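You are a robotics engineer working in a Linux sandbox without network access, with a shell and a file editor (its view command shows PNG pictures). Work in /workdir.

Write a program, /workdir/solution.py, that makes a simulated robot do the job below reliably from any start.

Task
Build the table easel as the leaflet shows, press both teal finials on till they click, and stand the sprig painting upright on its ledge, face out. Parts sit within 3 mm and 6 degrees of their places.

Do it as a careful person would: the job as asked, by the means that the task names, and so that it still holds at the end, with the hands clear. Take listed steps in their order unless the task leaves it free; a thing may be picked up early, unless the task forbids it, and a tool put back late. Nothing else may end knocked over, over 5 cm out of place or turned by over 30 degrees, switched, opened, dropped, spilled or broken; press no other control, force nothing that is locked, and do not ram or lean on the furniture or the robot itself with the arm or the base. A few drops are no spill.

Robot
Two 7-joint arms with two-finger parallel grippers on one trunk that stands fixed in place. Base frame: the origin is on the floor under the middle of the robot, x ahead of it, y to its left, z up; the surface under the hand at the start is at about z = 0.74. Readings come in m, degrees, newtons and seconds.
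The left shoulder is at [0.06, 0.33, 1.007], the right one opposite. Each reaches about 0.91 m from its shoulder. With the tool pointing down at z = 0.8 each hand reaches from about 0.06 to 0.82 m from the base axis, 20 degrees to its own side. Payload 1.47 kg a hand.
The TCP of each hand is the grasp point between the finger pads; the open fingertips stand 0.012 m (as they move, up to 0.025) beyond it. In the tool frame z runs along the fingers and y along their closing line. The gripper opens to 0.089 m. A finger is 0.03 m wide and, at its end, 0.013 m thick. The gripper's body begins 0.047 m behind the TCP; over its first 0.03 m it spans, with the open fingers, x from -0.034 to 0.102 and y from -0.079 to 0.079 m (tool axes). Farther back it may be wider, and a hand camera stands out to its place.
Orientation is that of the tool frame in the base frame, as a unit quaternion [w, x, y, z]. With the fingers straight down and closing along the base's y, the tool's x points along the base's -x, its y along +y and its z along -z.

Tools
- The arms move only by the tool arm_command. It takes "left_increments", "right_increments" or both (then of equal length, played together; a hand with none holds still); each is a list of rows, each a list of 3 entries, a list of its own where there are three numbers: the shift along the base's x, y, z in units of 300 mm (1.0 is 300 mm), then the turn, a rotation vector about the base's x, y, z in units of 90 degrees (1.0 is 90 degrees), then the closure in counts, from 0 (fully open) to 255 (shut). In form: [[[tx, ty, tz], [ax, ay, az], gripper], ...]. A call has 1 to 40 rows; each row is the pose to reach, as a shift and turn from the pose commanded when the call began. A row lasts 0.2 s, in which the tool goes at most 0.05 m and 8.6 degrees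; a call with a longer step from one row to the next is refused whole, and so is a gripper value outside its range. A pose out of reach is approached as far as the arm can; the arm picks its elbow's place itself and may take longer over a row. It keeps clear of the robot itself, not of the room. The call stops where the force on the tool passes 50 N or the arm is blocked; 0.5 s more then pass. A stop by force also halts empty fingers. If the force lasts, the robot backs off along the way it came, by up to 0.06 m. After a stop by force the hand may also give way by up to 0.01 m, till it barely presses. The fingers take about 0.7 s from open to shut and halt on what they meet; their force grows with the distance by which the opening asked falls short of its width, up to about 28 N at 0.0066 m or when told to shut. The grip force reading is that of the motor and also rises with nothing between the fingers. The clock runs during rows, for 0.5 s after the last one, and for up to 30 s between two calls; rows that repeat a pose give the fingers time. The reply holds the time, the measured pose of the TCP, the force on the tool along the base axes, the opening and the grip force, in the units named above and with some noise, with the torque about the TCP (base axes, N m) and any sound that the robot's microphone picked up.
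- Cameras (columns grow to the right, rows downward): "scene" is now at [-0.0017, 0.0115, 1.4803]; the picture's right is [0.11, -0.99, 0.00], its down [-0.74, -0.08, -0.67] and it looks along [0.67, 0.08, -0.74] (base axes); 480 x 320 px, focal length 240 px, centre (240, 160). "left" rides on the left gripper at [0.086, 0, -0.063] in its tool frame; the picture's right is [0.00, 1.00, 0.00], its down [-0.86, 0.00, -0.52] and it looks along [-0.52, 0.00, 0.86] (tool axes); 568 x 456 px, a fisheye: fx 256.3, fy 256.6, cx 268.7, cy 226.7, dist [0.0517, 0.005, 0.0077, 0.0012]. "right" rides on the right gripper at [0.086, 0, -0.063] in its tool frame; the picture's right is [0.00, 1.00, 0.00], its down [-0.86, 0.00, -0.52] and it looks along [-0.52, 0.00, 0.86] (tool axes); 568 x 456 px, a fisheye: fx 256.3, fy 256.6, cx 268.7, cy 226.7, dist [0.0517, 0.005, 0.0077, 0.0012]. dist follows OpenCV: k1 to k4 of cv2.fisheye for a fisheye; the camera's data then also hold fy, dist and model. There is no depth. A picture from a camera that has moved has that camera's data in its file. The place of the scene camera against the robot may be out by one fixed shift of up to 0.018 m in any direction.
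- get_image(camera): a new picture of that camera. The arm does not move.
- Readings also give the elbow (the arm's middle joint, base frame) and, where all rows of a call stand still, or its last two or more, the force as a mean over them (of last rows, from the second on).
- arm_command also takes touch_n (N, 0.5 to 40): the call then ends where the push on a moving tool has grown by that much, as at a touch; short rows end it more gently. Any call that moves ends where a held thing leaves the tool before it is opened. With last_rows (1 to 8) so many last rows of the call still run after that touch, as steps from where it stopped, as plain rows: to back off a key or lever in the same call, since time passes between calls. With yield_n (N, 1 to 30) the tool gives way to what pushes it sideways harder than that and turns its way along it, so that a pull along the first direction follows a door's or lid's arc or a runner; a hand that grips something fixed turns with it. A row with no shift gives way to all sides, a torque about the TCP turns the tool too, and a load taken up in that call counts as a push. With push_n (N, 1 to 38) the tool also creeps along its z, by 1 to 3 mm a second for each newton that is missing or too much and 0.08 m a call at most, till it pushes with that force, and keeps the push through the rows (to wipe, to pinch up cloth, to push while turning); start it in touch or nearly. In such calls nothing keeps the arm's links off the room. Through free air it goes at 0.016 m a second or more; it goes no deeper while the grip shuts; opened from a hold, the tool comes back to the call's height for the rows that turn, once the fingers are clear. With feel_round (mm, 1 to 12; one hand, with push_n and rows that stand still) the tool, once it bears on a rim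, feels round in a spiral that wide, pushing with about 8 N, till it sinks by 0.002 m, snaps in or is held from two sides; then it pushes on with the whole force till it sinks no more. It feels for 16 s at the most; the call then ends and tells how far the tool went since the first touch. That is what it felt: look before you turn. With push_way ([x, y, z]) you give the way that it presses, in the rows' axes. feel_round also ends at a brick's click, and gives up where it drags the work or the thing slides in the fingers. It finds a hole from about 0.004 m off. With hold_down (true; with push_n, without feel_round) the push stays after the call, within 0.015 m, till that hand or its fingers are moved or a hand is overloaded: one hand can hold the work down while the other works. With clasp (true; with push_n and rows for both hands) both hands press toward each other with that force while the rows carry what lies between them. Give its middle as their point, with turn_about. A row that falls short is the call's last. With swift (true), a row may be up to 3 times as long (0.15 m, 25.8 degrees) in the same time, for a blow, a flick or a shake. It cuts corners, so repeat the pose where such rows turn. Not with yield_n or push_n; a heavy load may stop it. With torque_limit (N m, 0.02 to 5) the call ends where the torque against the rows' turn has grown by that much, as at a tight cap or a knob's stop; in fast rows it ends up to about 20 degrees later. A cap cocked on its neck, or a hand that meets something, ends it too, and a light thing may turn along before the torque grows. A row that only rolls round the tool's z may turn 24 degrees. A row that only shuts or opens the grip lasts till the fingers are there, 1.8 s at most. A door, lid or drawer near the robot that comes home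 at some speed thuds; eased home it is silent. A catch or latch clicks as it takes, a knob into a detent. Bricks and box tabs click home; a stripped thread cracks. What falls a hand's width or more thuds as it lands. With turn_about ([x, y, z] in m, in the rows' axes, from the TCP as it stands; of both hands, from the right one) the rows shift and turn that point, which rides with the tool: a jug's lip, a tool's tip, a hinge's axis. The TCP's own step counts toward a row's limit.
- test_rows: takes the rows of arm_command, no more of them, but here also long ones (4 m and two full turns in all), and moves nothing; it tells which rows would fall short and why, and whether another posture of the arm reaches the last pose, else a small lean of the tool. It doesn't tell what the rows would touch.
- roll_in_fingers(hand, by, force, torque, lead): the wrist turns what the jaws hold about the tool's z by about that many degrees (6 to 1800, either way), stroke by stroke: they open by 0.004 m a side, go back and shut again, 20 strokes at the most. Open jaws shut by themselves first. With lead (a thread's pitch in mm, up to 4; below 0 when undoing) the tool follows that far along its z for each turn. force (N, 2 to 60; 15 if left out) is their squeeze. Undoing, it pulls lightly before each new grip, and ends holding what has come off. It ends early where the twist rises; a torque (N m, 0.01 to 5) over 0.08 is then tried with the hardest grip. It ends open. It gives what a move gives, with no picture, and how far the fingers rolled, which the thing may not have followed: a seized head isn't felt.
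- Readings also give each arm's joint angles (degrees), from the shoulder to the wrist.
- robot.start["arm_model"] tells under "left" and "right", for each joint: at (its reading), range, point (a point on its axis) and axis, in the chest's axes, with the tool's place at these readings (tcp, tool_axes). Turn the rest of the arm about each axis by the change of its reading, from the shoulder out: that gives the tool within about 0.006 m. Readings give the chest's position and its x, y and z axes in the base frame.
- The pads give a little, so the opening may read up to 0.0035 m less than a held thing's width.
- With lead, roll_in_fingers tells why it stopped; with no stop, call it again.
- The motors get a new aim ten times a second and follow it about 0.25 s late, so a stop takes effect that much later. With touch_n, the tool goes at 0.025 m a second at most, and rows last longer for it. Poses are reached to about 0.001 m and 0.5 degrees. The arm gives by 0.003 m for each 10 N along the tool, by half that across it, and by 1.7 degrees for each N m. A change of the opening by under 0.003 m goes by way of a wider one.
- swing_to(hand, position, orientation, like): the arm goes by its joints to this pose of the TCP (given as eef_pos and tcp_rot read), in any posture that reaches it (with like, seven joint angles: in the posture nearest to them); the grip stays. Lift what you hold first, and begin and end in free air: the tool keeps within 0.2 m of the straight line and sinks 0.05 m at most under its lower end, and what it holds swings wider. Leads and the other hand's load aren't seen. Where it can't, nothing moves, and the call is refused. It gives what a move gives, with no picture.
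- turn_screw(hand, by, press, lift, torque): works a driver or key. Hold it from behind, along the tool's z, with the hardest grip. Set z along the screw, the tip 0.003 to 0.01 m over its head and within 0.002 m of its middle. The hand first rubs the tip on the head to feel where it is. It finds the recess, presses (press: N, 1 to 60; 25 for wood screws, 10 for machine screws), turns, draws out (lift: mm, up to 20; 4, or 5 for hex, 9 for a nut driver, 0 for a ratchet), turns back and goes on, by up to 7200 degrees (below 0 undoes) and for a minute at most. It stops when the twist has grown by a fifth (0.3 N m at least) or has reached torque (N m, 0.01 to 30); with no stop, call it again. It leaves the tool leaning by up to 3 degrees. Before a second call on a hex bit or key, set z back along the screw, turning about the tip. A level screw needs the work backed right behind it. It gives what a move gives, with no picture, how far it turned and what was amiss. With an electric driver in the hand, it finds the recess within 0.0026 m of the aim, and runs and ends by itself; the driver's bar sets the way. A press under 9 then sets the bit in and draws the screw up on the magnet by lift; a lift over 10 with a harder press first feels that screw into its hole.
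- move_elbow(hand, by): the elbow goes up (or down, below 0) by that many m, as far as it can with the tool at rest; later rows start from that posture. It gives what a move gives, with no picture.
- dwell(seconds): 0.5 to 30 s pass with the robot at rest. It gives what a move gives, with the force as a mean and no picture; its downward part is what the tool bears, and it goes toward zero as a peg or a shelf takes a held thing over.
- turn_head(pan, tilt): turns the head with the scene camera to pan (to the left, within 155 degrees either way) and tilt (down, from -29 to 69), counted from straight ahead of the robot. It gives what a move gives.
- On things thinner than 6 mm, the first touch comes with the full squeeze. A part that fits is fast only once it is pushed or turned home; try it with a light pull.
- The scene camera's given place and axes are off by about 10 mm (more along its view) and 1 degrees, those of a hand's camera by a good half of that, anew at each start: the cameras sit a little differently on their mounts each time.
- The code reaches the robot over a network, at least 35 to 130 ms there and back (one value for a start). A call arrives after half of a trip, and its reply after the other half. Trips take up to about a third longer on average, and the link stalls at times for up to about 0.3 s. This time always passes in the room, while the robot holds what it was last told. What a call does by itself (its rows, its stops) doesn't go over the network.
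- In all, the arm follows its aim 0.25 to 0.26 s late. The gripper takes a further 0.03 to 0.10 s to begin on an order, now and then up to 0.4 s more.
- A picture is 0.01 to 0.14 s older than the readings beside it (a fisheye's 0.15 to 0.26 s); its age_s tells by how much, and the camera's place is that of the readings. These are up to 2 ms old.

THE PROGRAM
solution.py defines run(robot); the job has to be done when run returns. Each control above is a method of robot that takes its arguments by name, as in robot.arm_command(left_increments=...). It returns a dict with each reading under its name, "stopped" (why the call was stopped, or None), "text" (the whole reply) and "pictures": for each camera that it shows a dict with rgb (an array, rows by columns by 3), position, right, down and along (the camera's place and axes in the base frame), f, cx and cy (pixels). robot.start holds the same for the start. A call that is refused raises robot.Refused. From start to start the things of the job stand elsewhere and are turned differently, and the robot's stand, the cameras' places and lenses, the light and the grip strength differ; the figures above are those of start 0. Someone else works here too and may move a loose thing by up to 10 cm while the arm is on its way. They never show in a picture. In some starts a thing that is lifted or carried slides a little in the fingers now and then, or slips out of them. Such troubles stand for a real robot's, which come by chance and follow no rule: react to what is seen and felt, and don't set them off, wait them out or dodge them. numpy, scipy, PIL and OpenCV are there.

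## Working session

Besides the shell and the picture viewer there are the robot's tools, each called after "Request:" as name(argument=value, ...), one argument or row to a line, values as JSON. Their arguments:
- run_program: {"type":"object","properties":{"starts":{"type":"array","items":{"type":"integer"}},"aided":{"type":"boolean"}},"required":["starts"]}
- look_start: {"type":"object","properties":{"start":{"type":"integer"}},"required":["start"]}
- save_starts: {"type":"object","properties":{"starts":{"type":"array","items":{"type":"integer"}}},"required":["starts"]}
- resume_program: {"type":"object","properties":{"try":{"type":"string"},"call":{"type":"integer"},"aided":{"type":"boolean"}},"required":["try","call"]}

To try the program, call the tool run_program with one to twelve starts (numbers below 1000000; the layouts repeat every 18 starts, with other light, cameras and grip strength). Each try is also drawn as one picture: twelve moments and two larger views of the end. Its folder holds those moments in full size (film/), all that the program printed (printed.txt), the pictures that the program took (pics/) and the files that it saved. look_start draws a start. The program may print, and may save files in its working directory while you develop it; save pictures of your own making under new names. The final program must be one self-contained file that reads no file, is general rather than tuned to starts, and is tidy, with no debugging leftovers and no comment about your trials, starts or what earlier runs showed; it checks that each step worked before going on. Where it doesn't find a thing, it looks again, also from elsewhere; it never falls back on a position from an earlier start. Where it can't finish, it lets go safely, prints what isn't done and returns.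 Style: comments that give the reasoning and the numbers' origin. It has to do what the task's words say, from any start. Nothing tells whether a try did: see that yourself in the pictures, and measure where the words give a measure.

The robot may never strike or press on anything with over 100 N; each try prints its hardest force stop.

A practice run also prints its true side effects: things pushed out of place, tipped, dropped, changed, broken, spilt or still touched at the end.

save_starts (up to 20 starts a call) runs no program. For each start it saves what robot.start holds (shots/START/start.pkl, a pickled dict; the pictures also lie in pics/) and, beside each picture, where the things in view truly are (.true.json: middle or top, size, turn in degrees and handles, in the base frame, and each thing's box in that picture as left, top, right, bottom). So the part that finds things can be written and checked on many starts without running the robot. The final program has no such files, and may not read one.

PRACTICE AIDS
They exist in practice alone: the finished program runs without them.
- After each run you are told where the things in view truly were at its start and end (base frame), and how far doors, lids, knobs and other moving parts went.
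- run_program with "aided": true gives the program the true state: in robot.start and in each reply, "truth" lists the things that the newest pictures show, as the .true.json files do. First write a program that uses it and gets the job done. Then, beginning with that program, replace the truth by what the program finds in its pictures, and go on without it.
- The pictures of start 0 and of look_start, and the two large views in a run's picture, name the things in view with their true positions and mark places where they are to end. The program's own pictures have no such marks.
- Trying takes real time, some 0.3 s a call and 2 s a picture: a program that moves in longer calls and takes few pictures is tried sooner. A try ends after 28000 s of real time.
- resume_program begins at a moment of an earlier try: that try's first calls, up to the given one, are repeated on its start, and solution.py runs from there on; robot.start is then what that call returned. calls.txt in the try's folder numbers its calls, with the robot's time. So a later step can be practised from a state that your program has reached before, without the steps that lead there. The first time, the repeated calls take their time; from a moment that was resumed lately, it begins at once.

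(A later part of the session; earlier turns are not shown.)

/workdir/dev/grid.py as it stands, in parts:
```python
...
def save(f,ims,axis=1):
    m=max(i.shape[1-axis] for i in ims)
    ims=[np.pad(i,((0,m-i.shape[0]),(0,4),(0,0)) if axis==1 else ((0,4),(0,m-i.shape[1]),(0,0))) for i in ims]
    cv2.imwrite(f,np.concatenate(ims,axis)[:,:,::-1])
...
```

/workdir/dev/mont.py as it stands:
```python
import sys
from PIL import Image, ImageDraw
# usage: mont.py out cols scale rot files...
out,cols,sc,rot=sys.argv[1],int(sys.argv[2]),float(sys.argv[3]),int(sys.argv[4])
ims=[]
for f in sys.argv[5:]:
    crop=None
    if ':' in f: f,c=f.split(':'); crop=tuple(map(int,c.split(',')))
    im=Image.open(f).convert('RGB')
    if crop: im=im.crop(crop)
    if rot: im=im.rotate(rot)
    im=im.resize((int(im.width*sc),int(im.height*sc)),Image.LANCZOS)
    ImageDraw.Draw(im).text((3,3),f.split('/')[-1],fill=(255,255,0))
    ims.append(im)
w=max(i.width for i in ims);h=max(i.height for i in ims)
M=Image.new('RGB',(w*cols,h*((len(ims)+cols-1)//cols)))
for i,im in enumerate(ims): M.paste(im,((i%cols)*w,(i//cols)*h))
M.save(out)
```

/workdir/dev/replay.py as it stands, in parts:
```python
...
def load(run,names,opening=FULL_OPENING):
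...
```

View /workdir/runs/054_start151/film.png

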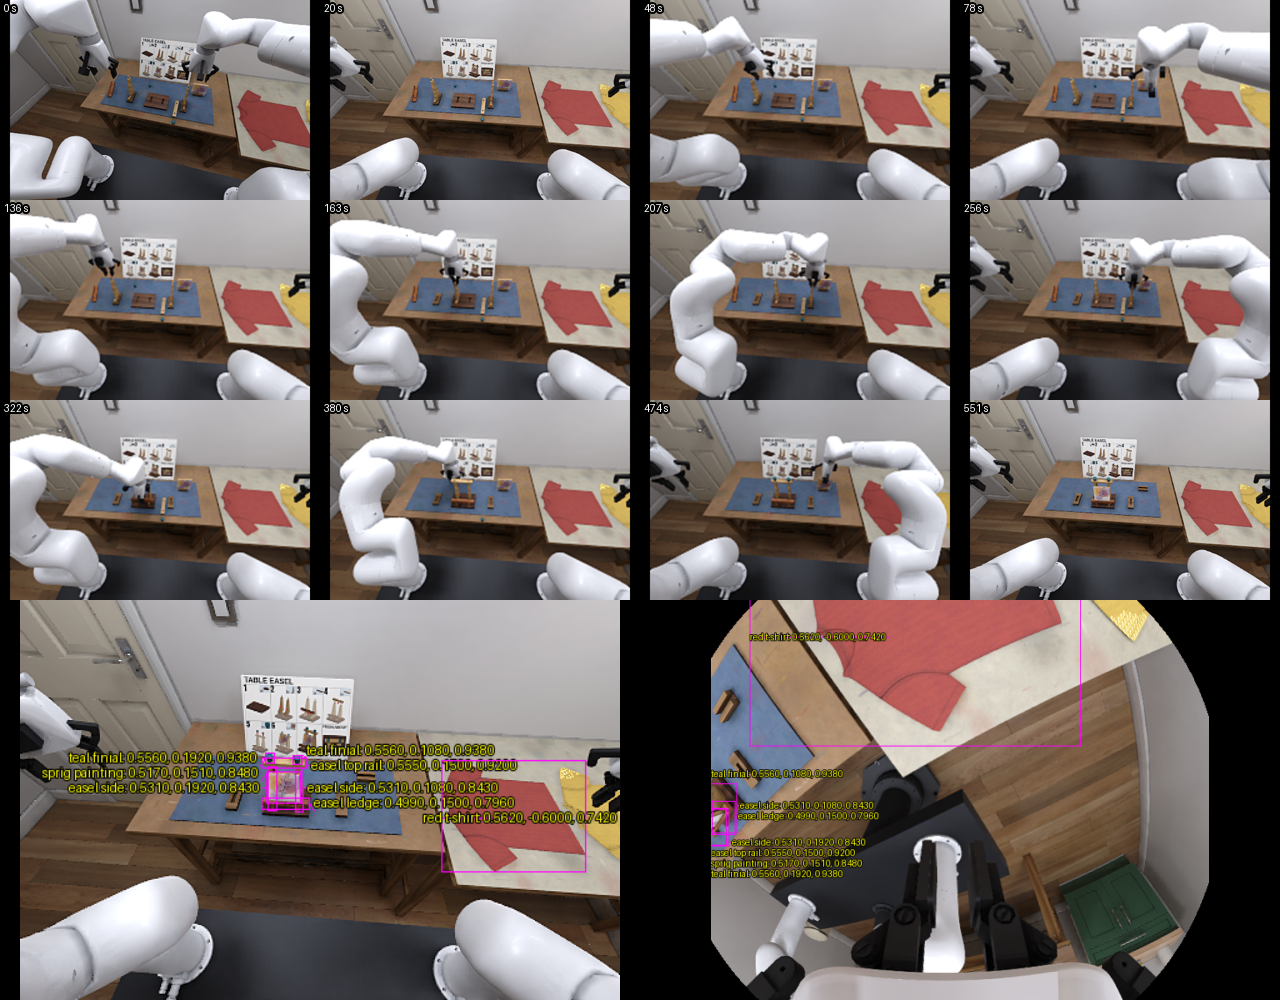

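```bash
cd /workdir && P=runs/054_start151/pics; Q=runs/054_start146/pics; python3 dev/mont.py /tmp/m.png 3 1 0 $P/089_left.png $P/091_left.png $P/094_left.png $Q/202_left.png $Q/204_left.png $Q/212_left.png; cat runs/054_start146/calls.txt | awk '$1>125 && $1<215 {printf "%s:%s:%s ",$1,$2,substr($4,1,3)}'
```

```text
126:329.4:arm 127:330.3:arm 128:333.8:arm 129:335.3:arm 130:336.7:arm 131:337.1:get 132:342.0:arm 133:347.6:arm 134:348.0:get 135:351.9:arm 136:354.4:arm 137:354.9:get 138:356.8:arm 139:358.9:arm 140:363.0:arm 141:364.4:arm 142:365.3:arm 143:371.0:arm 144:372.8:arm 145:373.2:get 146:381.7:arm 147:382.1:get 148:387.4:arm 149:387.8:get 150:399.9:arm 151:400.3:get 152:408.9:arm 153:409.4:get 154:414.6:arm 155:415.1:get 156:421.9:arm 157:422.4:get 158:431.0:arm 159:431.4:get 160:441.8:arm 161:446.7:arm 162:447.2:get 163:448.6:arm 164:451.4:arm 165:451.8:get 166:453.6:arm 167:455.8:arm 168:460.5:arm 169:460.9:get 170:462.3:arm 171:462.7:get 172:464.2:arm 173:467.8:arm 174:469.1:arm 175:470.5:arm 176:472.0:arm 177:481.1:arm 178:481.5:get 179:485.7:arm 180:488.5:arm 181:489.8:arm 182:494.2:arm 183:495.8:arm 184:496.2:get 185:504.7:arm 186:505.2:get 187:510.4:arm 188:510.9:get 189:520.8:arm 190:524.9:arm 191:525.3:get 192:526.7:arm 193:529.5:arm 194:529.9:get 195:531.7:arm 196:533.8:arm 197:539.5:arm 198:540.0:get 199:541.4:arm 200:541.8:get 201:543.2:arm 202:546.6:arm 203:548.0:arm 204:549.3:arm 205:550.9:arm 206:558.7:arm 207:559.2:get 208:562.6:arm 209:564.9:arm 210:565.4:get 211:567.4:arm 212:569.5:arm 213:575.2:arm 214:575.7:get 
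```

View /tmp/m.png

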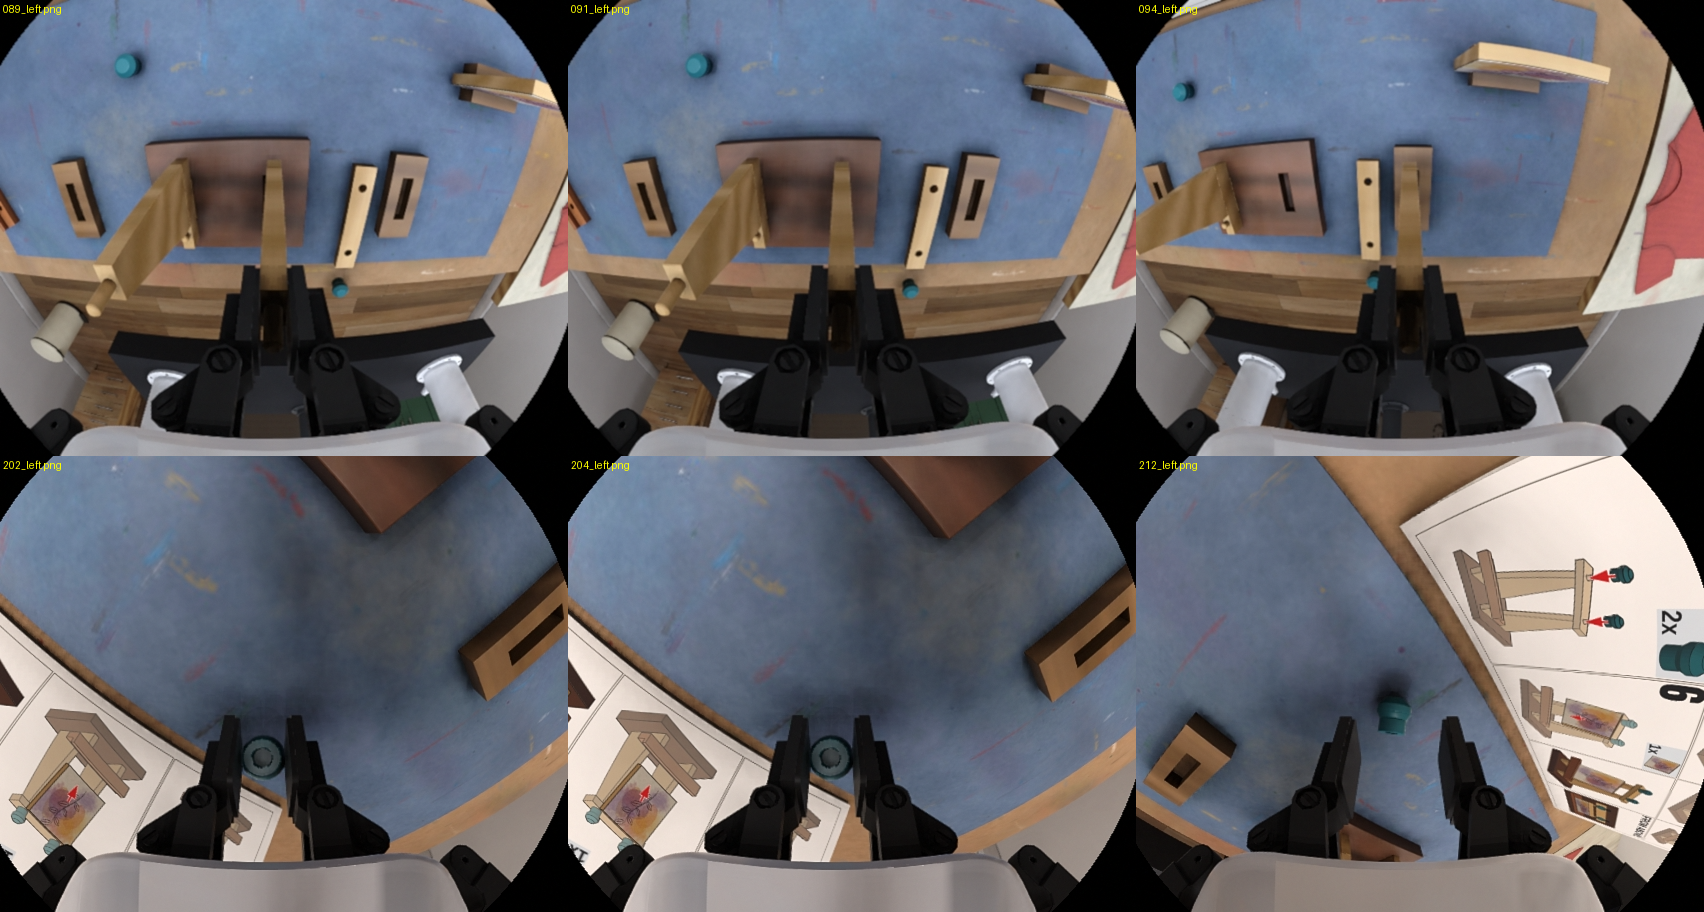

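```bash
cd /workdir && sed -n 140,330p src/f_plan.py; ls runs/054_start146; sed -n 176,184p runs/054_start146/calls.txt
```

```text
        """Those of the options (arm, grasp) that can be taken here."""
        return list(itertools.islice((option for option in options if self.best(*option).cost < np.inf), most))

    def test(self, arm, grasp, T, cost):
        """The hold with its cost, which is endless if the hand has no room or the arm no reach."""
        hold = Hold(arm, grasp, T)
        tool = hold.tool
        hold.back = tip_reach(grasp.width) - apply(inverse(grasp.pose), self.shape.corners)[:, 2].min() + 0.025
        # A part is let down by touch, so a hand that has one already may as well reach the ground first.
        costs, least, lowest = {}, *np.multiply((2.5, 1.2) if self.strict else (1, -3.5), MM)
        if not arm.chain.near(tool) or clearance(apply(tool, hand_at(grasp.width).corners), self.slabs) < lowest:
            return hold
        for opening, narrowness in ((grasp.width + 0.018, 0), (grasp.width + 0.008, 0.5)) if grasp.width else ((0, 0),):
            skin = hand_at(opening).skin
            fouls = self.strict and opening and clearance(apply(tool, skin), self.shape.at(T), 0.01) < 2 * MM
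            room = 0 if fouls else 0.01
            for P in ([tool @ shift(0, 0, -back) for back in np.arange(0, hold.back, 0.02)]
                      + [shift(0, 0, self.rise * share) @ tool for share in (0.5, 1)]):
                if room > least:
                    room = min(room, clearance(apply(P, skin), self.solids, 0.01))
            if room > least and clearance(apply(tool, skin), self.slabs, 0.01) > lowest:
                costs[opening] = narrowness + 2.5 * (1 - room / 0.01)
        if not costs:
            return hold
        hold.opening = min(costs, key=costs.get)
        q = arm.chain.natural(tool, self.strict)
        for P in (tool, hold.outside, shift(0, 0, self.rise) @ tool):
            q = None if q is None else arm.chain.solve(P, q, strict=self.strict)
            if q is None or arm.chain.wrist_room(q, self.solids) < (0.01 if self.strict else 0.005):
                return hold
        stretch = max(0.0, np.radians(70) - q[3])   # a nearly straight arm is less exact
        hold.cost = cost + costs[hold.opening] + 1.5 * stretch
        return hold


class Scoop(Spot):
    """The painting, lying flat. It is too wide for the fingers, but where an edge overhangs, the lower finger
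    of a leaning hand can lift that edge until the painting lies between the pads."""
    STEEPEST = 72

    def raising(self, grasp, degrees):
        """The motion that lifts the grasped edge about the opposite one, and a point of that edge's underside."""
        offset = apply(grasp.pose, (0, 0, 0.012)) - PAINTING.middle
        out = max((Y, -Y, Z, -Z), key=lambda way: way @ offset)
        down = -np.sign(self.pose[2, 0]) * X
        axis = np.cross(down, out)
        under = PAINTING.middle + 6 * MM * down + axis * (axis @ offset)
        near, far = (apply(self.pose, under + sign * 51 * MM * out) for sign in (1, -1))
        return about(far, turn(self.pose[:3, :3] @ axis, degrees)), near

    def poses(self, grasp):
        overhangs = clearance(self.raising(grasp, 0)[1] - [0.01 * Z], self.solids + self.slabs) > 5 * MM
        return [self.raising(grasp, degrees)[0] @ self.pose for degrees in (35, 45, 55) if overhangs]

    def test(self, arm, grasp, T, cost):
        angle = angle_between(self.pose, T)
        # Wide enough for the upper finger to pass over the painting while the lower one passes under it.
        opening = (0.02 + 0.026 * np.sin(np.radians(angle))) / np.cos(np.radians(angle))
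        slack = (opening - grasp.width) / 2   # the last of the lift is done by the closing finger
        up, near = T[:3, 0] * np.sign(T[2, 0]), self.raising(grasp, 0)[1]
        hold = Hold(arm, grasp, T)
        raised = apply(T @ inverse(self.pose), near)
        lead_in = [shift(apply(self.raising(grasp, degrees)[0], near) - raised + slack * up)
                   for degrees in np.linspace(-2.5, angle - np.degrees(slack / 0.102), 8)[:-1]] + hold.lead_in
        entry = super().test(arm, Grasp(inverse(self.pose) @ lead_in[0] @ hold.tool, opening - 0.018, 0), self.pose, 0)
        enters = entry.cost < np.inf and entry.opening > opening - MM
        if enters and clearance(apply(T, PAINTING.skin), self.solids) > -MM:
            hold = super().test(arm, grasp, T, cost + entry.cost + angle / 15)
            hold.lead_in, hold.opening, hold.back = lead_in, opening, 0.035
        return hold


def lies_flat(part):
    return part.shape is PAINTING and bool(abs(part.pose[2, 0]) > 0.8)


def transfer(options, start, end):
    """The cheapest pair of holds at two spots with one of the options (arm, grasp); None if there is none."""
    def own(arm, grasp):
        return grasp.cost + 0.8 * start.failures[arm, grasp] if start.failures[grasp.kind] < 2 else np.inf

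    def least(option):
        return own(*option) + start.least(*option) + end.least(*option)

    best, lowest = None, np.inf
    for option in sorted(options, key=least):
        if least(option) >= lowest:
            break
        take = start.best(*option)
        if take.cost < np.inf:
            give = end.best(*option)
            if own(*option) + take.cost + give.cost < lowest:
                best, lowest = (take, give), own(*option) + take.cost + give.cost
    return best


def contact(skin, way, facing):
    """Where fingers that come along a way, aimed at a part's middle, meet it, and how low they reach there."""
    offsets = skin - skin.mean(0)
    lane = offsets[np.abs(offsets @ np.cross(Z, way)) < 14 * MM]
    reach = (lane @ facing).min()
    heights = lane[lane @ facing < reach + 4 * MM, 2]
    return skin.mean(0) + way * reach / (way @ facing) + Z * (heights.max() - min(8 * MM, np.ptp(heights) / 2 + 3 * MM))


def shove(arms, spot, point, way, length, facing, leans, overlap=8 * MM):
    """A hold with which shut fingers that face one level way push a part by length along another, or None.

    Their lowest overlap meets the part just over a point. Leans (backwards, sideways) are tried in their order.
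    """
    across, pads = np.cross(Z, facing), np.vstack([pad.skin(2 * MM) for pad in hand_at(0).solids[:2]])
    upright = pose(np.transpose([np.cross(across, -Z), across, -Z]))
    for back, aside in leans:
        holds = []
        for quarter, arm in itertools.product((0, 90, 180, 270), arms):
            tool = turn(facing, aside) @ turn(across, -back) @ upright @ turn(Z, quarter)
            tips = apply(tool, pads)
            tips = tips[tips[:, 2] < tips[:, 2].min() + overlap]
            front = facing * (tips @ facing).max() + across * (tips @ across).mean() + Z * tips[:, 2].min()
            tool = shift(point - front) @ tool
            stroke = []
            for ahead in np.linspace(-SHOVE_GAP, length, 2 + int(length / 0.03)):
                grasp = Grasp(inverse(spot.pose) @ shift(way * ahead) @ tool, 0, 0)
                stroke.append(spot.test(arm, grasp, spot.pose, (arm.chain.roll(tool) / 2.6) ** 4 + quarter % 180 / 90))
                if stroke[-1].cost == np.inf:
                    break
            stroke[0].cost = max(hold.cost for hold in stroke)
            holds.append(stroke[0])
        best = min(holds, key=lambda hold: hold.cost)
        if best.cost < np.inf:
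            return best
    return None


def is_clear(chain, poses, points, solids, need):
    """Whether an arm can go straight from pose to pose, with the tool's points no nearer to solids than need."""
    way = along(poses, 0.012, 6)
    if any(clearance(apply(T, points), solids, abs(need) + MM) < need for T in way):
        return False
    q = chain.natural(poses[0], strict=False)
    if q is None:   # a leaning hand's posture is more surely found from the upright end
        way, q = way[::-1], chain.natural(poses[-1], strict=False)
    for T in way:
        q = None if q is None else chain.solve(T, q, strict=False)
        if q is None or chain.wrist_room(q, solids) < 0.005:
            return False
    return True


def route(world, chain, start, goal, points, part=None):
    """Poses by which a tool gets from start to goal with its points clear of everything but a part, or None.

    It rises, crosses and sinks, or comes in level from the front. An empty hand takes the lowest crossing,
    a laden one the way on which a slip would do the least harm.
    """
    margin = 0.02   # also covers a part that slides in the fingers on the way
    solids = world.obstacles(part)

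    def room(T):
        return clearance(apply(T, points), solids, margin)

    @functools.cache
    def exit_from(end, height, front):
        """The poses that lead from the start (0) or the goal (1) into free air at a height, or None."""
        T = (start, goal)[end]
        for back, righting in itertools.product((0, 0.04, 0.08), (0, 0.6) if tilt(T) < 160 else (0,)):
            ahead = shift(-front * world.board[:3, 0]) @ T @ shift(0, 0, -back)
            above = about(ahead[:3, 3], turn(unit(np.cross(T[:3, 2], -Z)), righting * (180 - tilt(T)))) @ ahead
            if height > ahead[2, 3]:
                above = chain.within_reach(shift(0, 0, height - ahead[2, 3]) @ above)
            need = min(2.5 * MM, room(T) - 0.7 * MM)
            if above is not None and room(above) >= margin and is_clear(chain, [T, ahead, above], points, solids, need):
                return ahead, above
        return None

    def cost(option):
        height, leave, detour, front = option
        if not part:
            return height + 0.35 * np.hypot(*detour) + 0.5 * front
        first, last = start[:3, 3], goal[:3, 3] - front * world.board[:3, 0]
        corners = np.array([first, first, (first + last) / 2 + (*detour, 0), last, last, goal[:3, 3]])
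        corners[1:4, 2] = np.maximum(corners[1:4, 2], (leave, height, height))
        legs = np.diff(corners, axis=0)
        x, _, fall = apply(table, corners[:-1] + np.multiply.outer((0.1, 0.3, 0.5, 0.7, 0.9), legs)).T
        # A fallen part tumbles on by up to 60 mm and a third of its fall; off the table it would be lost for good.
        beyond = np.maximum(TABLE_FRONT * MM + 0.06 + fall / 3 - x, 0)
        return np.linalg.norm(legs, axis=1) @ (0.1 + fall + 40 * beyond).mean(1)

    floor, table = min(start[2, 3], goal[2, 3]), inverse(world.table)
    detours = [(0.0, 0.0)] + [(x, y) for x in (-0.2, -0.1, 0, 0.1) for y in (-0.14, 0, 0.14) if x or y]
    slants = start[2, 3] + np.array([0, 0.04] * bool(part))   # heights from which a load may climb on its way
calls.txt
film
film.png
pics
printed.txt
solution.py
176 472.0 s arm_command
177 481.1 s arm_command
178 481.5 s get_image
179 485.7 s arm_command
180 488.5 s arm_command
181 489.8 s arm_command
182 494.2 s arm_command
183 495.8 s arm_command
184 496.2 s get_image
```

```bash
cd /workdir && Q=runs/054_start146/pics; python3 dev/mont.py /tmp/m.png 3 1 0 $Q/212_left.png $Q/219_left.png $Q/223_left.png $Q/227_left.png $Q/230_left.png $Q/234_left.png
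```

```text
(no output)
```

View /tmp/m.png

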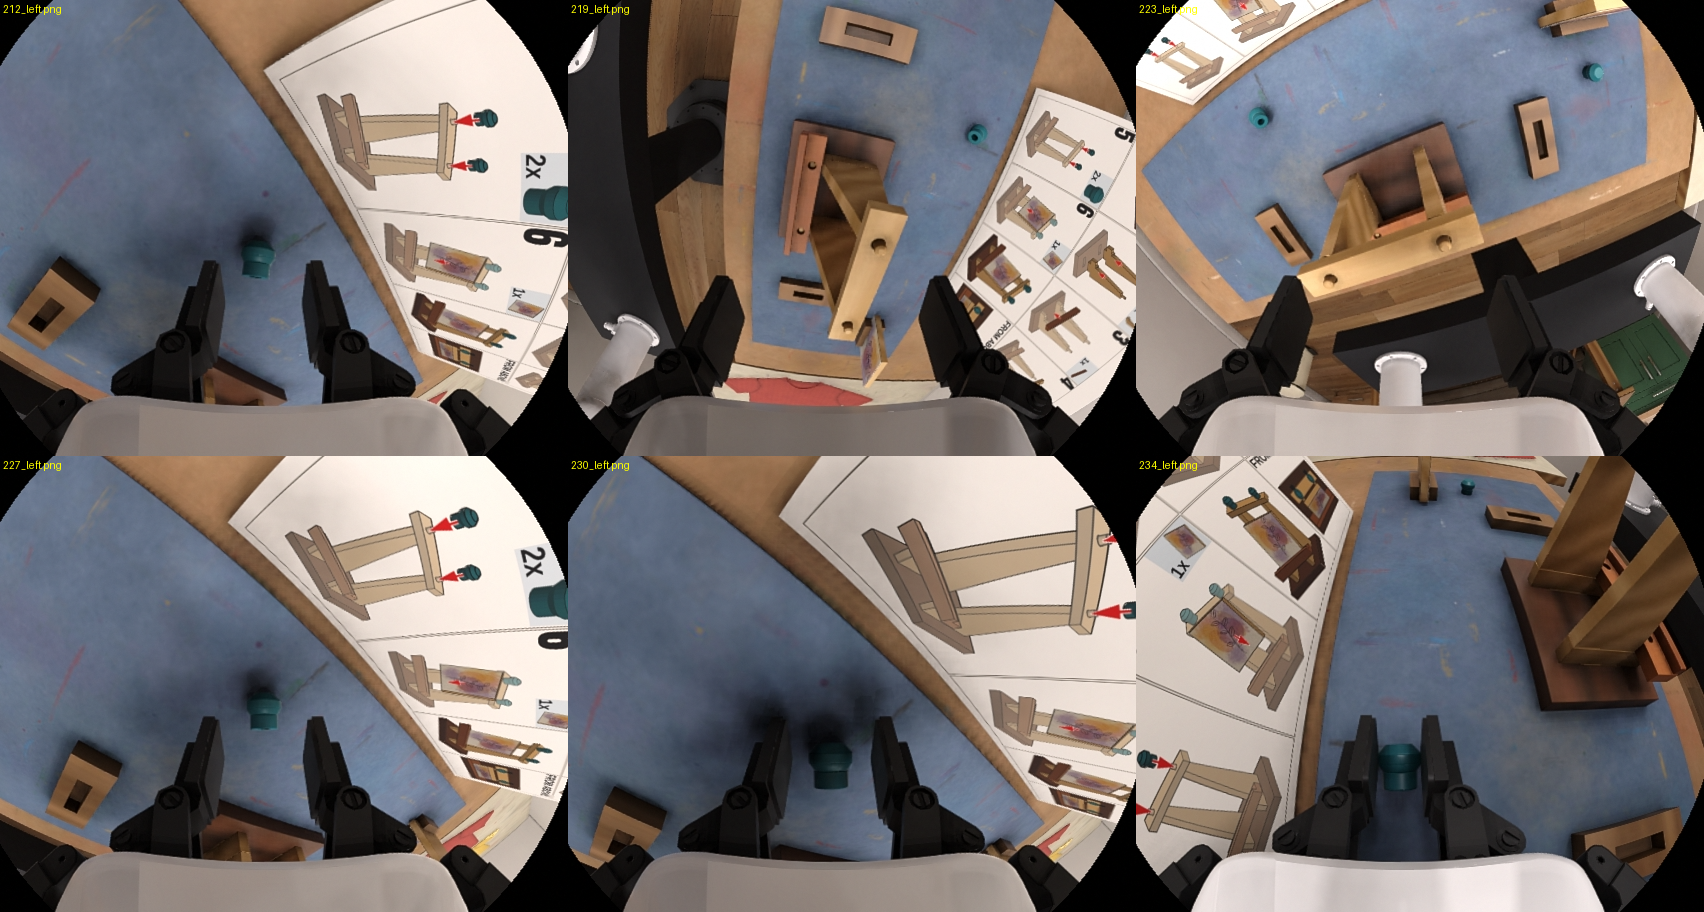

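Request:
run_program(
  starts=[4021,17350,88213,123457,250001,333338,471109,502226,618033,707106,866025,999983],
)

```text
start 4021: the program ran to its end; ended at 479 s after 194 calls; force stops 0; side effects: none; picture: runs/055_start4021/film.png
truly, at the start (base frame, m): easel side middle [0.532, 0.34, 0.841], turned -90.0 degrees; easel side middle [0.532, -0.04, 0.841], turned -90.0 degrees; easel ledge middle [0.569, 0.517, 0.756], turned -164.0 degrees; easel top rail middle [0.5, 0.011, 0.752], turned 178.0 degrees; sprig painting middle [0.667, -0.13, 0.801], turned -90.0 degrees; teal finial middle [0.669, 0.239, 0.757], turned -104.0 degrees; teal finial middle [0.393, 0.011, 0.751], turned 122.0 degrees; red t-shirt middle [0.562, -0.6, 0.742]; easel base middle [0.532, 0.15, 0.755], turned -90.0 degrees; blue project board middle [0.592, 0.15, 0.754], turned -90.0 degrees
truly, at the end (base frame, m): easel side middle [0.531, 0.192, 0.843], turned -91.0 degrees; easel side middle [0.532, 0.108, 0.843], turned -90.0 degrees; easel ledge middle [0.499, 0.151, 0.796], turned -90.0 degrees; easel top rail middle [0.556, 0.15, 0.92], turned 90.0 degrees; sprig painting middle [0.517, 0.151, 0.848], turned -90.0 degrees; teal finial middle [0.556, 0.192, 0.938], turned -172.0 degrees; teal finial middle [0.556, 0.108, 0.938], turned 80.0 degrees; red t-shirt middle [0.562, -0.6, 0.742]
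The easel is built and the painting stands on it.

start 17350: the program ran to its end; ended at 563 s after 225 calls; force stops 0; side effects: none; picture: runs/055_start17350/film.png
truly, at the start (base frame, m): easel side middle [0.531, 0.19, 0.841], turned -90.0 degrees; easel side middle [0.532, -0.19, 0.841], turned -90.0 degrees; easel ledge middle [0.591, 0.35, 0.756], turned -45.0 degrees; easel top rail middle [0.678, 0.032, 0.752], turned 74.0 degrees; sprig painting middle [0.667, -0.28, 0.801], turned -90.0 degrees; teal finial middle [0.473, 0.347, 0.757], turned 107.0 degrees; teal finial middle [0.476, -0.116, 0.757], turned -62.0 degrees; red t-shirt middle [0.562, -0.75, 0.742]
truly, at the end (base frame, m): easel side middle [0.532, 0.042, 0.843], turned -90.0 degrees; easel side middle [0.532, -0.041, 0.843], turned -90.0 degrees; easel ledge middle [0.5, 0.0, 0.796], turned -90.0 degrees; easel top rail middle [0.556, 0.0, 0.92], turned 90.0 degrees; sprig painting middle [0.518, -0.001, 0.848], turned -90.0 degrees; teal finial middle [0.557, -0.042, 0.938], turned 11.0 degrees; teal finial middle [0.556, 0.042, 0.938], turned -65.0 degrees
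The easel is built and the painting stands on it.

start 88213: the program ran to its end; ended at 496 s after 197 calls; force stops 0; side effects: none; picture: runs/055_start88213/film.png
truly, at the start (base frame, m): easel side middle [0.482, 0.29, 0.841], turned -90.0 degrees; easel side middle [0.482, -0.09, 0.841], turned -90.0 degrees; easel ledge middle [0.587, 0.325, 0.756], turned -65.0 degrees; easel top rail middle [0.535, -0.186, 0.752], turned 110.0 degrees; sprig painting middle [0.617, -0.18, 0.801], turned -90.0 degrees; teal finial middle [0.466, 0.405, 0.757], turned 45.0 degrees; teal finial middle [0.578, 0.089, 0.757], turned -10.0 degrees; easel base middle [0.482, 0.1, 0.755], turned -90.0 degrees; blue project board middle [0.542, 0.1, 0.754], turned -90.0 degrees; table easel leaflet middle [0.812, 0.1, 0.873], turned -90.0 degrees
truly, at the end (base frame, m): easel side middle [0.482, 0.142, 0.843], turned -91.0 degrees; easel side middle [0.482, 0.058, 0.843], turned -90.0 degrees; easel ledge middle [0.45, 0.1, 0.796], turned -90.0 degrees; easel top rail middle [0.506, 0.1, 0.92], turned 90.0 degrees; sprig painting middle [0.468, 0.101, 0.848], turned -90.0 degrees; teal finial middle [0.506, 0.058, 0.938], turned -61.0 degrees; teal finial middle [0.506, 0.142, 0.938], turned -97.0 degrees; red t-shirt middle [0.512, -0.65, 0.742]
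The easel is built and the painting stands on it.

start 123457: the program ran to its end; ended at 565 s after 218 calls; force stops 0; side effects: none; picture: runs/055_start123457/film.png
truly, at the start (base frame, m): easel side middle [0.482, 0.29, 0.841], turned -90.0 degrees; easel side middle [0.482, -0.09, 0.841], turned -90.0 degrees; easel ledge middle [0.587, 0.325, 0.756], turned -65.0 degrees; easel top rail middle [0.535, -0.186, 0.752], turned 110.0 degrees; sprig painting middle [0.617, -0.18, 0.801], turned -90.0 degrees; teal finial middle [0.466, 0.405, 0.757], turned 45.0 degrees; teal finial middle [0.578, 0.089, 0.757], turned -10.0 degrees; easel base middle [0.482, 0.1, 0.755], turned -90.0 degrees; blue project board middle [0.542, 0.1, 0.754], turned -90.0 degrees
truly, at the end (base frame, m): easel side middle [0.482, 0.142, 0.843], turned -90.0 degrees; easel side middle [0.481, 0.058, 0.843], turned -90.0 degrees; easel ledge middle [0.449, 0.1, 0.796], turned -90.0 degrees; easel top rail middle [0.505, 0.099, 0.92], turned 90.0 degrees; sprig painting middle [0.468, 0.099, 0.848], turned -90.0 degrees; teal finial middle [0.506, 0.142, 0.938], turned -51.0 degrees; teal finial middle [0.506, 0.058, 0.938], turned 61.0 degrees; red t-shirt middle [0.512, -0.65, 0.742]
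Trying again: the finial is gone.
The easel is built and the painting stands on it.

start 250001: the program ran to its end; ended at 466 s after 178 calls; force stops 0; side effects: none; picture: runs/055_start250001/film.png
truly, at the start (base frame, m): easel side middle [0.532, 0.34, 0.841], turned -90.0 degrees; easel side middle [0.532, -0.04, 0.841], turned -90.0 degrees; easel ledge middle [0.623, 0.445, 0.756], turned 117.0 degrees; easel top rail middle [0.72, 0.148, 0.752], turned 104.0 degrees; sprig painting middle [0.667, -0.13, 0.801], turned -90.0 degrees; teal finial middle [0.418, 0.201, 0.751], turned 124.0 degrees; teal finial middle [0.589, -0.107, 0.757], turned 2.0 degrees; red t-shirt middle [0.562, -0.6, 0.742]; easel base middle [0.532, 0.15, 0.755], turned -90.0 degrees; blue project board middle [0.592, 0.15, 0.754], turned -90.0 degrees
truly, at the end (base frame, m): easel side middle [0.532, 0.192, 0.843], turned -90.0 degrees; easel side middle [0.532, 0.108, 0.843], turned -90.0 degrees; easel ledge middle [0.5, 0.151, 0.796], turned -90.0 degrees; easel top rail middle [0.557, 0.15, 0.92], turned 90.0 degrees; sprig painting middle [0.518, 0.151, 0.848], turned -90.0 degrees; teal finial middle [0.557, 0.192, 0.938], turned 133.0 degrees; teal finial middle [0.557, 0.108, 0.938], turned 53.0 degrees; red t-shirt middle [0.562, -0.6, 0.742]
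The easel is built and the painting stands on it.

start 333338: the program ran to its end; ended at 736 s after 268 calls; force stops 0; side effects: none; picture: runs/055_start333338/film.png
truly, at the start (base frame, m): easel side middle [0.581, 0.19, 0.841], turned -90.0 degrees; easel side middle [0.582, -0.19, 0.841], turned -90.0 degrees; easel ledge middle [0.726, 0.285, 0.756], turned -9.0 degrees; easel top rail middle [0.748, 0.137, 0.752], turned 77.0 degrees; sprig painting middle [0.717, -0.28, 0.801], turned -90.0 degrees; teal finial middle [0.612, 0.23, 0.757], turned -22.0 degrees; teal finial middle [0.45, -0.3, 0.751], turned -33.0 degrees; easel base middle [0.582, 0.0, 0.755], turned -90.0 degrees
truly, at the end (base frame, m): easel side middle [0.581, 0.042, 0.843], turned -90.0 degrees; easel side middle [0.581, -0.041, 0.843], turned -90.0 degrees; easel ledge middle [0.55, 0.0, 0.796], turned -90.0 degrees; easel top rail middle [0.606, 0.0, 0.92], turned 90.0 degrees; sprig painting middle [0.568, 0.002, 0.848], turned -90.0 degrees; teal finial middle [0.606, -0.041, 0.938], turned -69.0 degrees; teal finial middle [0.606, 0.042, 0.938], turned 52.0 degrees
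Trying again: the part slipped out.
Trying again: the finial is gone.
Trying again: the part slipped out.
The easel is built and the painting stands on it.

start 471109: the program ran to its end; ended at 502 s after 207 calls; force stops 0; side effects: none; picture: runs/055_start471109/film.png
truly, at the start (base frame, m): easel side middle [0.482, 0.29, 0.841], turned -90.0 degrees; easel side middle [0.482, -0.09, 0.841], turned -90.0 degrees; easel ledge middle [0.587, 0.325, 0.756], turned -65.0 degrees; easel top rail middle [0.535, -0.186, 0.752], turned 110.0 degrees; sprig painting middle [0.617, -0.18, 0.801], turned -90.0 degrees; teal finial middle [0.466, 0.405, 0.757], turned 45.0 degrees; teal finial middle [0.578, 0.089, 0.757], turned -10.0 degrees; easel base middle [0.482, 0.1, 0.755], turned -90.0 degrees; blue project board middle [0.542, 0.1, 0.754], turned -90.0 degrees; red t-shirt middle [0.512, -0.65, 0.742]
truly, at the end (base frame, m): easel side middle [0.482, 0.142, 0.843], turned -90.0 degrees; easel side middle [0.482, 0.058, 0.843], turned -90.0 degrees; easel ledge middle [0.45, 0.1, 0.796], turned -90.0 degrees; easel top rail middle [0.507, 0.1, 0.92], turned 90.0 degrees; sprig painting middle [0.468, 0.1, 0.848], turned -90.0 degrees; teal finial middle [0.507, 0.058, 0.938], turned -63.0 degrees; teal finial middle [0.507, 0.142, 0.938], turned -101.0 degrees; red t-shirt middle [0.512, -0.65, 0.742]
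The easel is built and the painting stands on it.

start 502226: the program ran to its end; ended at 639 s after 250 calls; force stops 0; side effects: none; picture: runs/055_start502226/film.png
truly, at the start (base frame, m): easel side middle [0.432, 0.29, 0.841], turned -90.0 degrees; easel side middle [0.432, -0.09, 0.841], turned -90.0 degrees; easel ledge middle [0.445, 0.393, 0.756], turned -17.0 degrees; easel top rail middle [0.411, -0.02, 0.752], turned -168.0 degrees; sprig painting middle [0.567, -0.18, 0.801], turned -90.0 degrees; teal finial middle [0.318, 0.104, 0.751], turned 18.0 degrees; teal finial middle [0.431, -0.176, 0.757], turned 168.0 degrees; easel base middle [0.432, 0.1, 0.755], turned -90.0 degrees; blue project board middle [0.492, 0.1, 0.754], turned -90.0 degrees; table easel leaflet middle [0.762, 0.1, 0.873], turned -90.0 degrees
truly, at the end (base frame, m): easel side middle [0.431, 0.142, 0.843], turned -90.0 degrees; easel side middle [0.431, 0.058, 0.843], turned -90.0 degrees; easel ledge middle [0.399, 0.101, 0.796], turned -90.0 degrees; easel top rail middle [0.455, 0.1, 0.92], turned -90.0 degrees; sprig painting middle [0.417, 0.1, 0.848], turned -90.0 degrees; teal finial middle [0.455, 0.142, 0.938], turned 3.0 degrees; teal finial middle [0.456, 0.058, 0.938], turned -125.0 degrees; red t-shirt middle [0.462, -0.65, 0.742]
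Trying again: the part slipped out.
The easel is built and the painting stands on it.

start 618033: the program ran to its end; ended at 797 s after 291 calls; force stops 0; side effects: none; picture: runs/055_start618033/film.png
truly, at the start (base frame, m): easel side middle [0.531, 0.14, 0.841], turned -90.0 degrees; easel side middle [0.532, -0.24, 0.841], turned -90.0 degrees; easel ledge middle [0.537, 0.32, 0.756], turned 30.0 degrees; easel top rail middle [0.731, 0.261, 0.752], turned -86.0 degrees; sprig painting middle [0.667, -0.33, 0.801], turned -90.0 degrees; teal finial middle [0.519, 0.062, 0.757], turned 120.0 degrees; teal finial middle [0.744, -0.318, 0.757], turned 93.0 degrees; red t-shirt middle [0.562, -0.8, 0.742]
truly, at the end (base frame, m): easel side middle [0.532, -0.008, 0.843], turned -91.0 degrees; easel side middle [0.532, -0.092, 0.843], turned -90.0 degrees; easel ledge middle [0.499, -0.049, 0.796], turned -90.0 degrees; easel top rail middle [0.556, -0.05, 0.92], turned -90.0 degrees; sprig painting middle [0.517, -0.05, 0.848], turned -90.0 degrees; teal finial middle [0.556, -0.008, 0.938], turned 127.0 degrees; teal finial middle [0.556, -0.092, 0.938], turned -166.0 degrees
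Trying again: the part slipped out.
Trying again: the part slipped out.
Trying again: the part slipped out.
The easel is built and the painting stands on it.

start 707106: the program ran to its end; ended at 520 s after 196 calls; force stops 0; side effects: none; picture: runs/055_start707106/film.png
truly, at the start (base frame, m): easel side middle [0.481, 0.24, 0.841], turned -90.0 degrees; easel side middle [0.482, -0.14, 0.841], turned -90.0 degrees; easel ledge middle [0.671, 0.363, 0.756], turned 90.0 degrees; easel top rail middle [0.618, -0.012, 0.752], turned 75.0 degrees; sprig painting middle [0.617, -0.23, 0.801], turned -90.0 degrees; teal finial middle [0.54, 0.363, 0.757], turned 145.0 degrees; teal finial middle [0.37, -0.277, 0.751], turned -127.0 degrees; easel base middle [0.482, 0.05, 0.755], turned -90.0 degrees; blue project board middle [0.542, 0.05, 0.754], turned -90.0 degrees; table easel leaflet middle [0.812, 0.05, 0.873], turned -90.0 degrees
truly, at the end (base frame, m): easel side middle [0.482, 0.092, 0.843], turned -91.0 degrees; easel side middle [0.482, 0.009, 0.843], turned -90.0 degrees; easel ledge middle [0.45, 0.051, 0.796], turned -90.0 degrees; easel top rail middle [0.506, 0.05, 0.92], turned 90.0 degrees; sprig painting middle [0.468, 0.05, 0.848], turned -90.0 degrees; teal finial middle [0.506, 0.092, 0.938], turned 48.0 degrees; teal finial middle [0.506, 0.009, 0.938], turned -59.0 degrees; red t-shirt middle [0.512, -0.7, 0.742]
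Trying again: the finial is gone.
The easel is built and the painting stands on it.

start 866025: the program ran to its end; ended at 478 s after 187 calls; force stops 0; side effects: none; picture: runs/055_start866025/film.png
truly, at the start (base frame, m): easel side middle [0.481, 0.19, 0.841], turned -90.0 degrees; easel side middle [0.482, -0.19, 0.841], turned -90.0 degrees; easel ledge middle [0.481, 0.373, 0.756], turned -117.0 degrees; easel top rail middle [0.668, -0.033, 0.752], turned 107.0 degrees; sprig painting middle [0.617, -0.28, 0.801], turned -90.0 degrees; teal finial middle [0.353, 0.07, 0.751], turned -127.0 degrees; teal finial middle [0.613, -0.158, 0.757], turned 126.0 degrees; easel base middle [0.482, 0.0, 0.755], turned -90.0 degrees; blue project board middle [0.542, 0.0, 0.754], turned -90.0 degrees
truly, at the end (base frame, m): easel side middle [0.481, 0.043, 0.843], turned -90.0 degrees; easel side middle [0.481, -0.041, 0.843], turned -90.0 degrees; easel ledge middle [0.449, 0.0, 0.796], turned -90.0 degrees; easel top rail middle [0.506, 0.001, 0.92], turned 90.0 degrees; sprig painting middle [0.468, 0.002, 0.848], turned -90.0 degrees; teal finial middle [0.506, 0.043, 0.938], turned -60.0 degrees; teal finial middle [0.506, -0.041, 0.938], turned -178.0 degrees
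The easel is built and the painting stands on it.

start 999983: the program ran to its end; ended at 476 s after 188 calls; force stops 0; side effects: none; picture: runs/055_start999983/film.png
truly, at the start (base frame, m): easel side middle [0.432, 0.29, 0.841], turned -90.0 degrees; easel side middle [0.432, -0.09, 0.841], turned -90.0 degrees; easel ledge middle [0.57, 0.445, 0.756], turned -23.0 degrees; easel top rail middle [0.586, 0.154, 0.752], turned -102.0 degrees; sprig painting middle [0.567, -0.18, 0.801], turned -90.0 degrees; teal finial middle [0.41, 0.338, 0.757], turned -46.0 degrees; teal finial middle [0.548, -0.096, 0.757], turned 132.0 degrees; easel base middle [0.432, 0.1, 0.755], turned -90.0 degrees; blue project board middle [0.492, 0.1, 0.754], turned -90.0 degrees; table easel leaflet middle [0.764, 0.096, 0.873], turned -90.0 degrees
truly, at the end (base frame, m): easel side middle [0.432, 0.142, 0.843], turned -90.0 degrees; easel side middle [0.432, 0.058, 0.843], turned -90.0 degrees; easel ledge middle [0.4, 0.1, 0.796], turned -90.0 degrees; easel top rail middle [0.456, 0.1, 0.92], turned -90.0 degrees; sprig painting middle [0.418, 0.1, 0.848], turned -90.0 degrees; teal finial middle [0.456, 0.142, 0.938], turned -43.0 degrees; teal finial middle [0.456, 0.058, 0.938], turned 126.0 degrees; red t-shirt middle [0.462, -0.65, 0.742]
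The easel is built and the painting stands on it.
```

```bash
cd /workdir && python3 - <<'EOF'
import glob,json,numpy as np
from PIL import Image,ImageDraw
ims=[]
for d in sorted(glob.glob('/workdir/runs/05[45]_start*')):
    fs=sorted(glob.glob(d+'/pics/*.png'))
    f=min(fs[-3:],key=lambda f:json.load(open(f[:-4]+'.json'))['position'][0])
    im=Image.open(f).convert('RGB').crop((129,70,409,340)).rotate(180)
    ImageDraw.Draw(im).text((3,3),d.split('/')[-1],fill=(255,255,0)); ims.append(im)
M=Image.new('RGB',(280*6,270*4))
for i,im in enumerate(ims): M.paste(im,(i%6*280,i//6*270))
M.save('/tmp/m.png')
EOF
for d in runs/05[345]_start*; do cmp -s $d/solution.py solution.py || echo differs $d; done
echo "tries with a slip: $(grep -l 'slipped out' runs/05[345]_start*/printed.txt | wc -l)"; cat runs/05[345]_start*/printed.txt | sort | uniq -c
grep -n -i -E "truth|open\(|pickle|debug|trial|start [0-9]|todo" solution.py; grep -n "print(" solution.py
```

```text
tries with a slip: 9
     36 The easel is built and the painting stands on it.
      1 Trying again: the finial had to be pushed.
      1 Trying again: the finial has slid so that the hand has no room.
      5 Trying again: the finial is gone.
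      2 Trying again: the left hand met something.
     14 Trying again: the part slipped out.
      3 Trying again: the rail is gone.
2506:                print(f"Trying again: {trouble}.")
2528:        print(f"Stopped: {trouble}.")
2532:    print("Not done: " + ", ".join(missing) + "." if missing else "The easel is built and the painting stands on it.")
```

View /tmp/m.png

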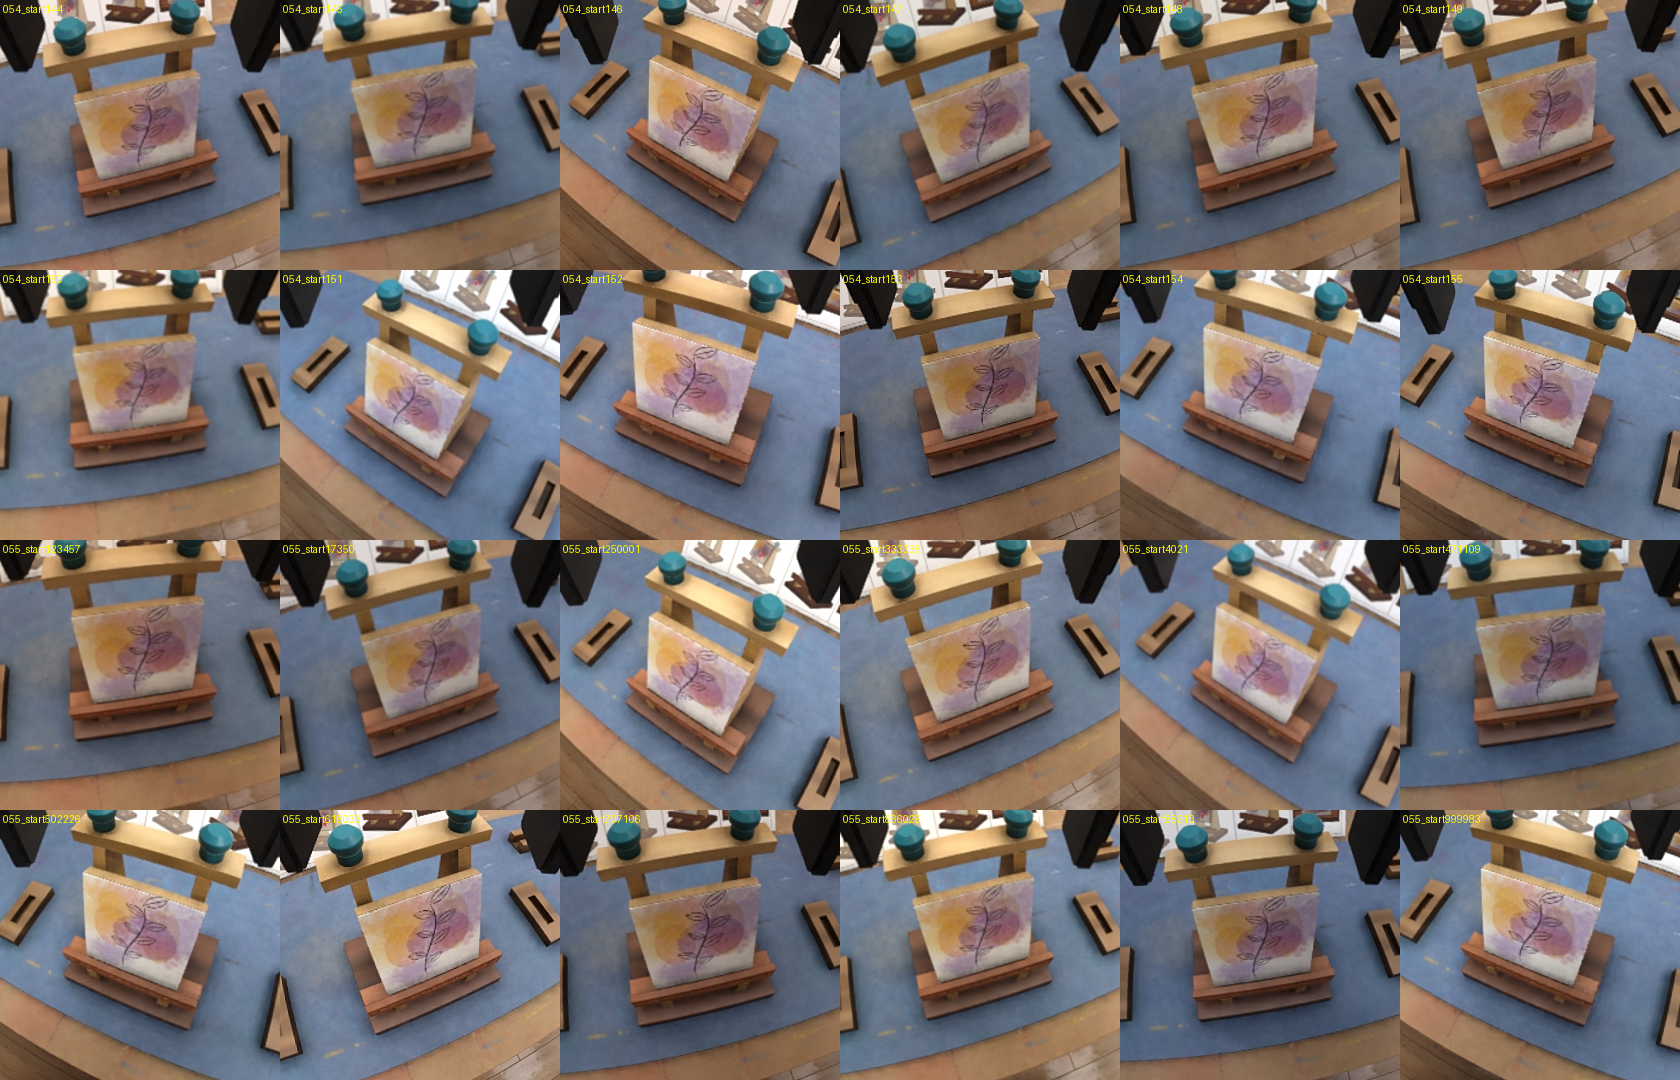

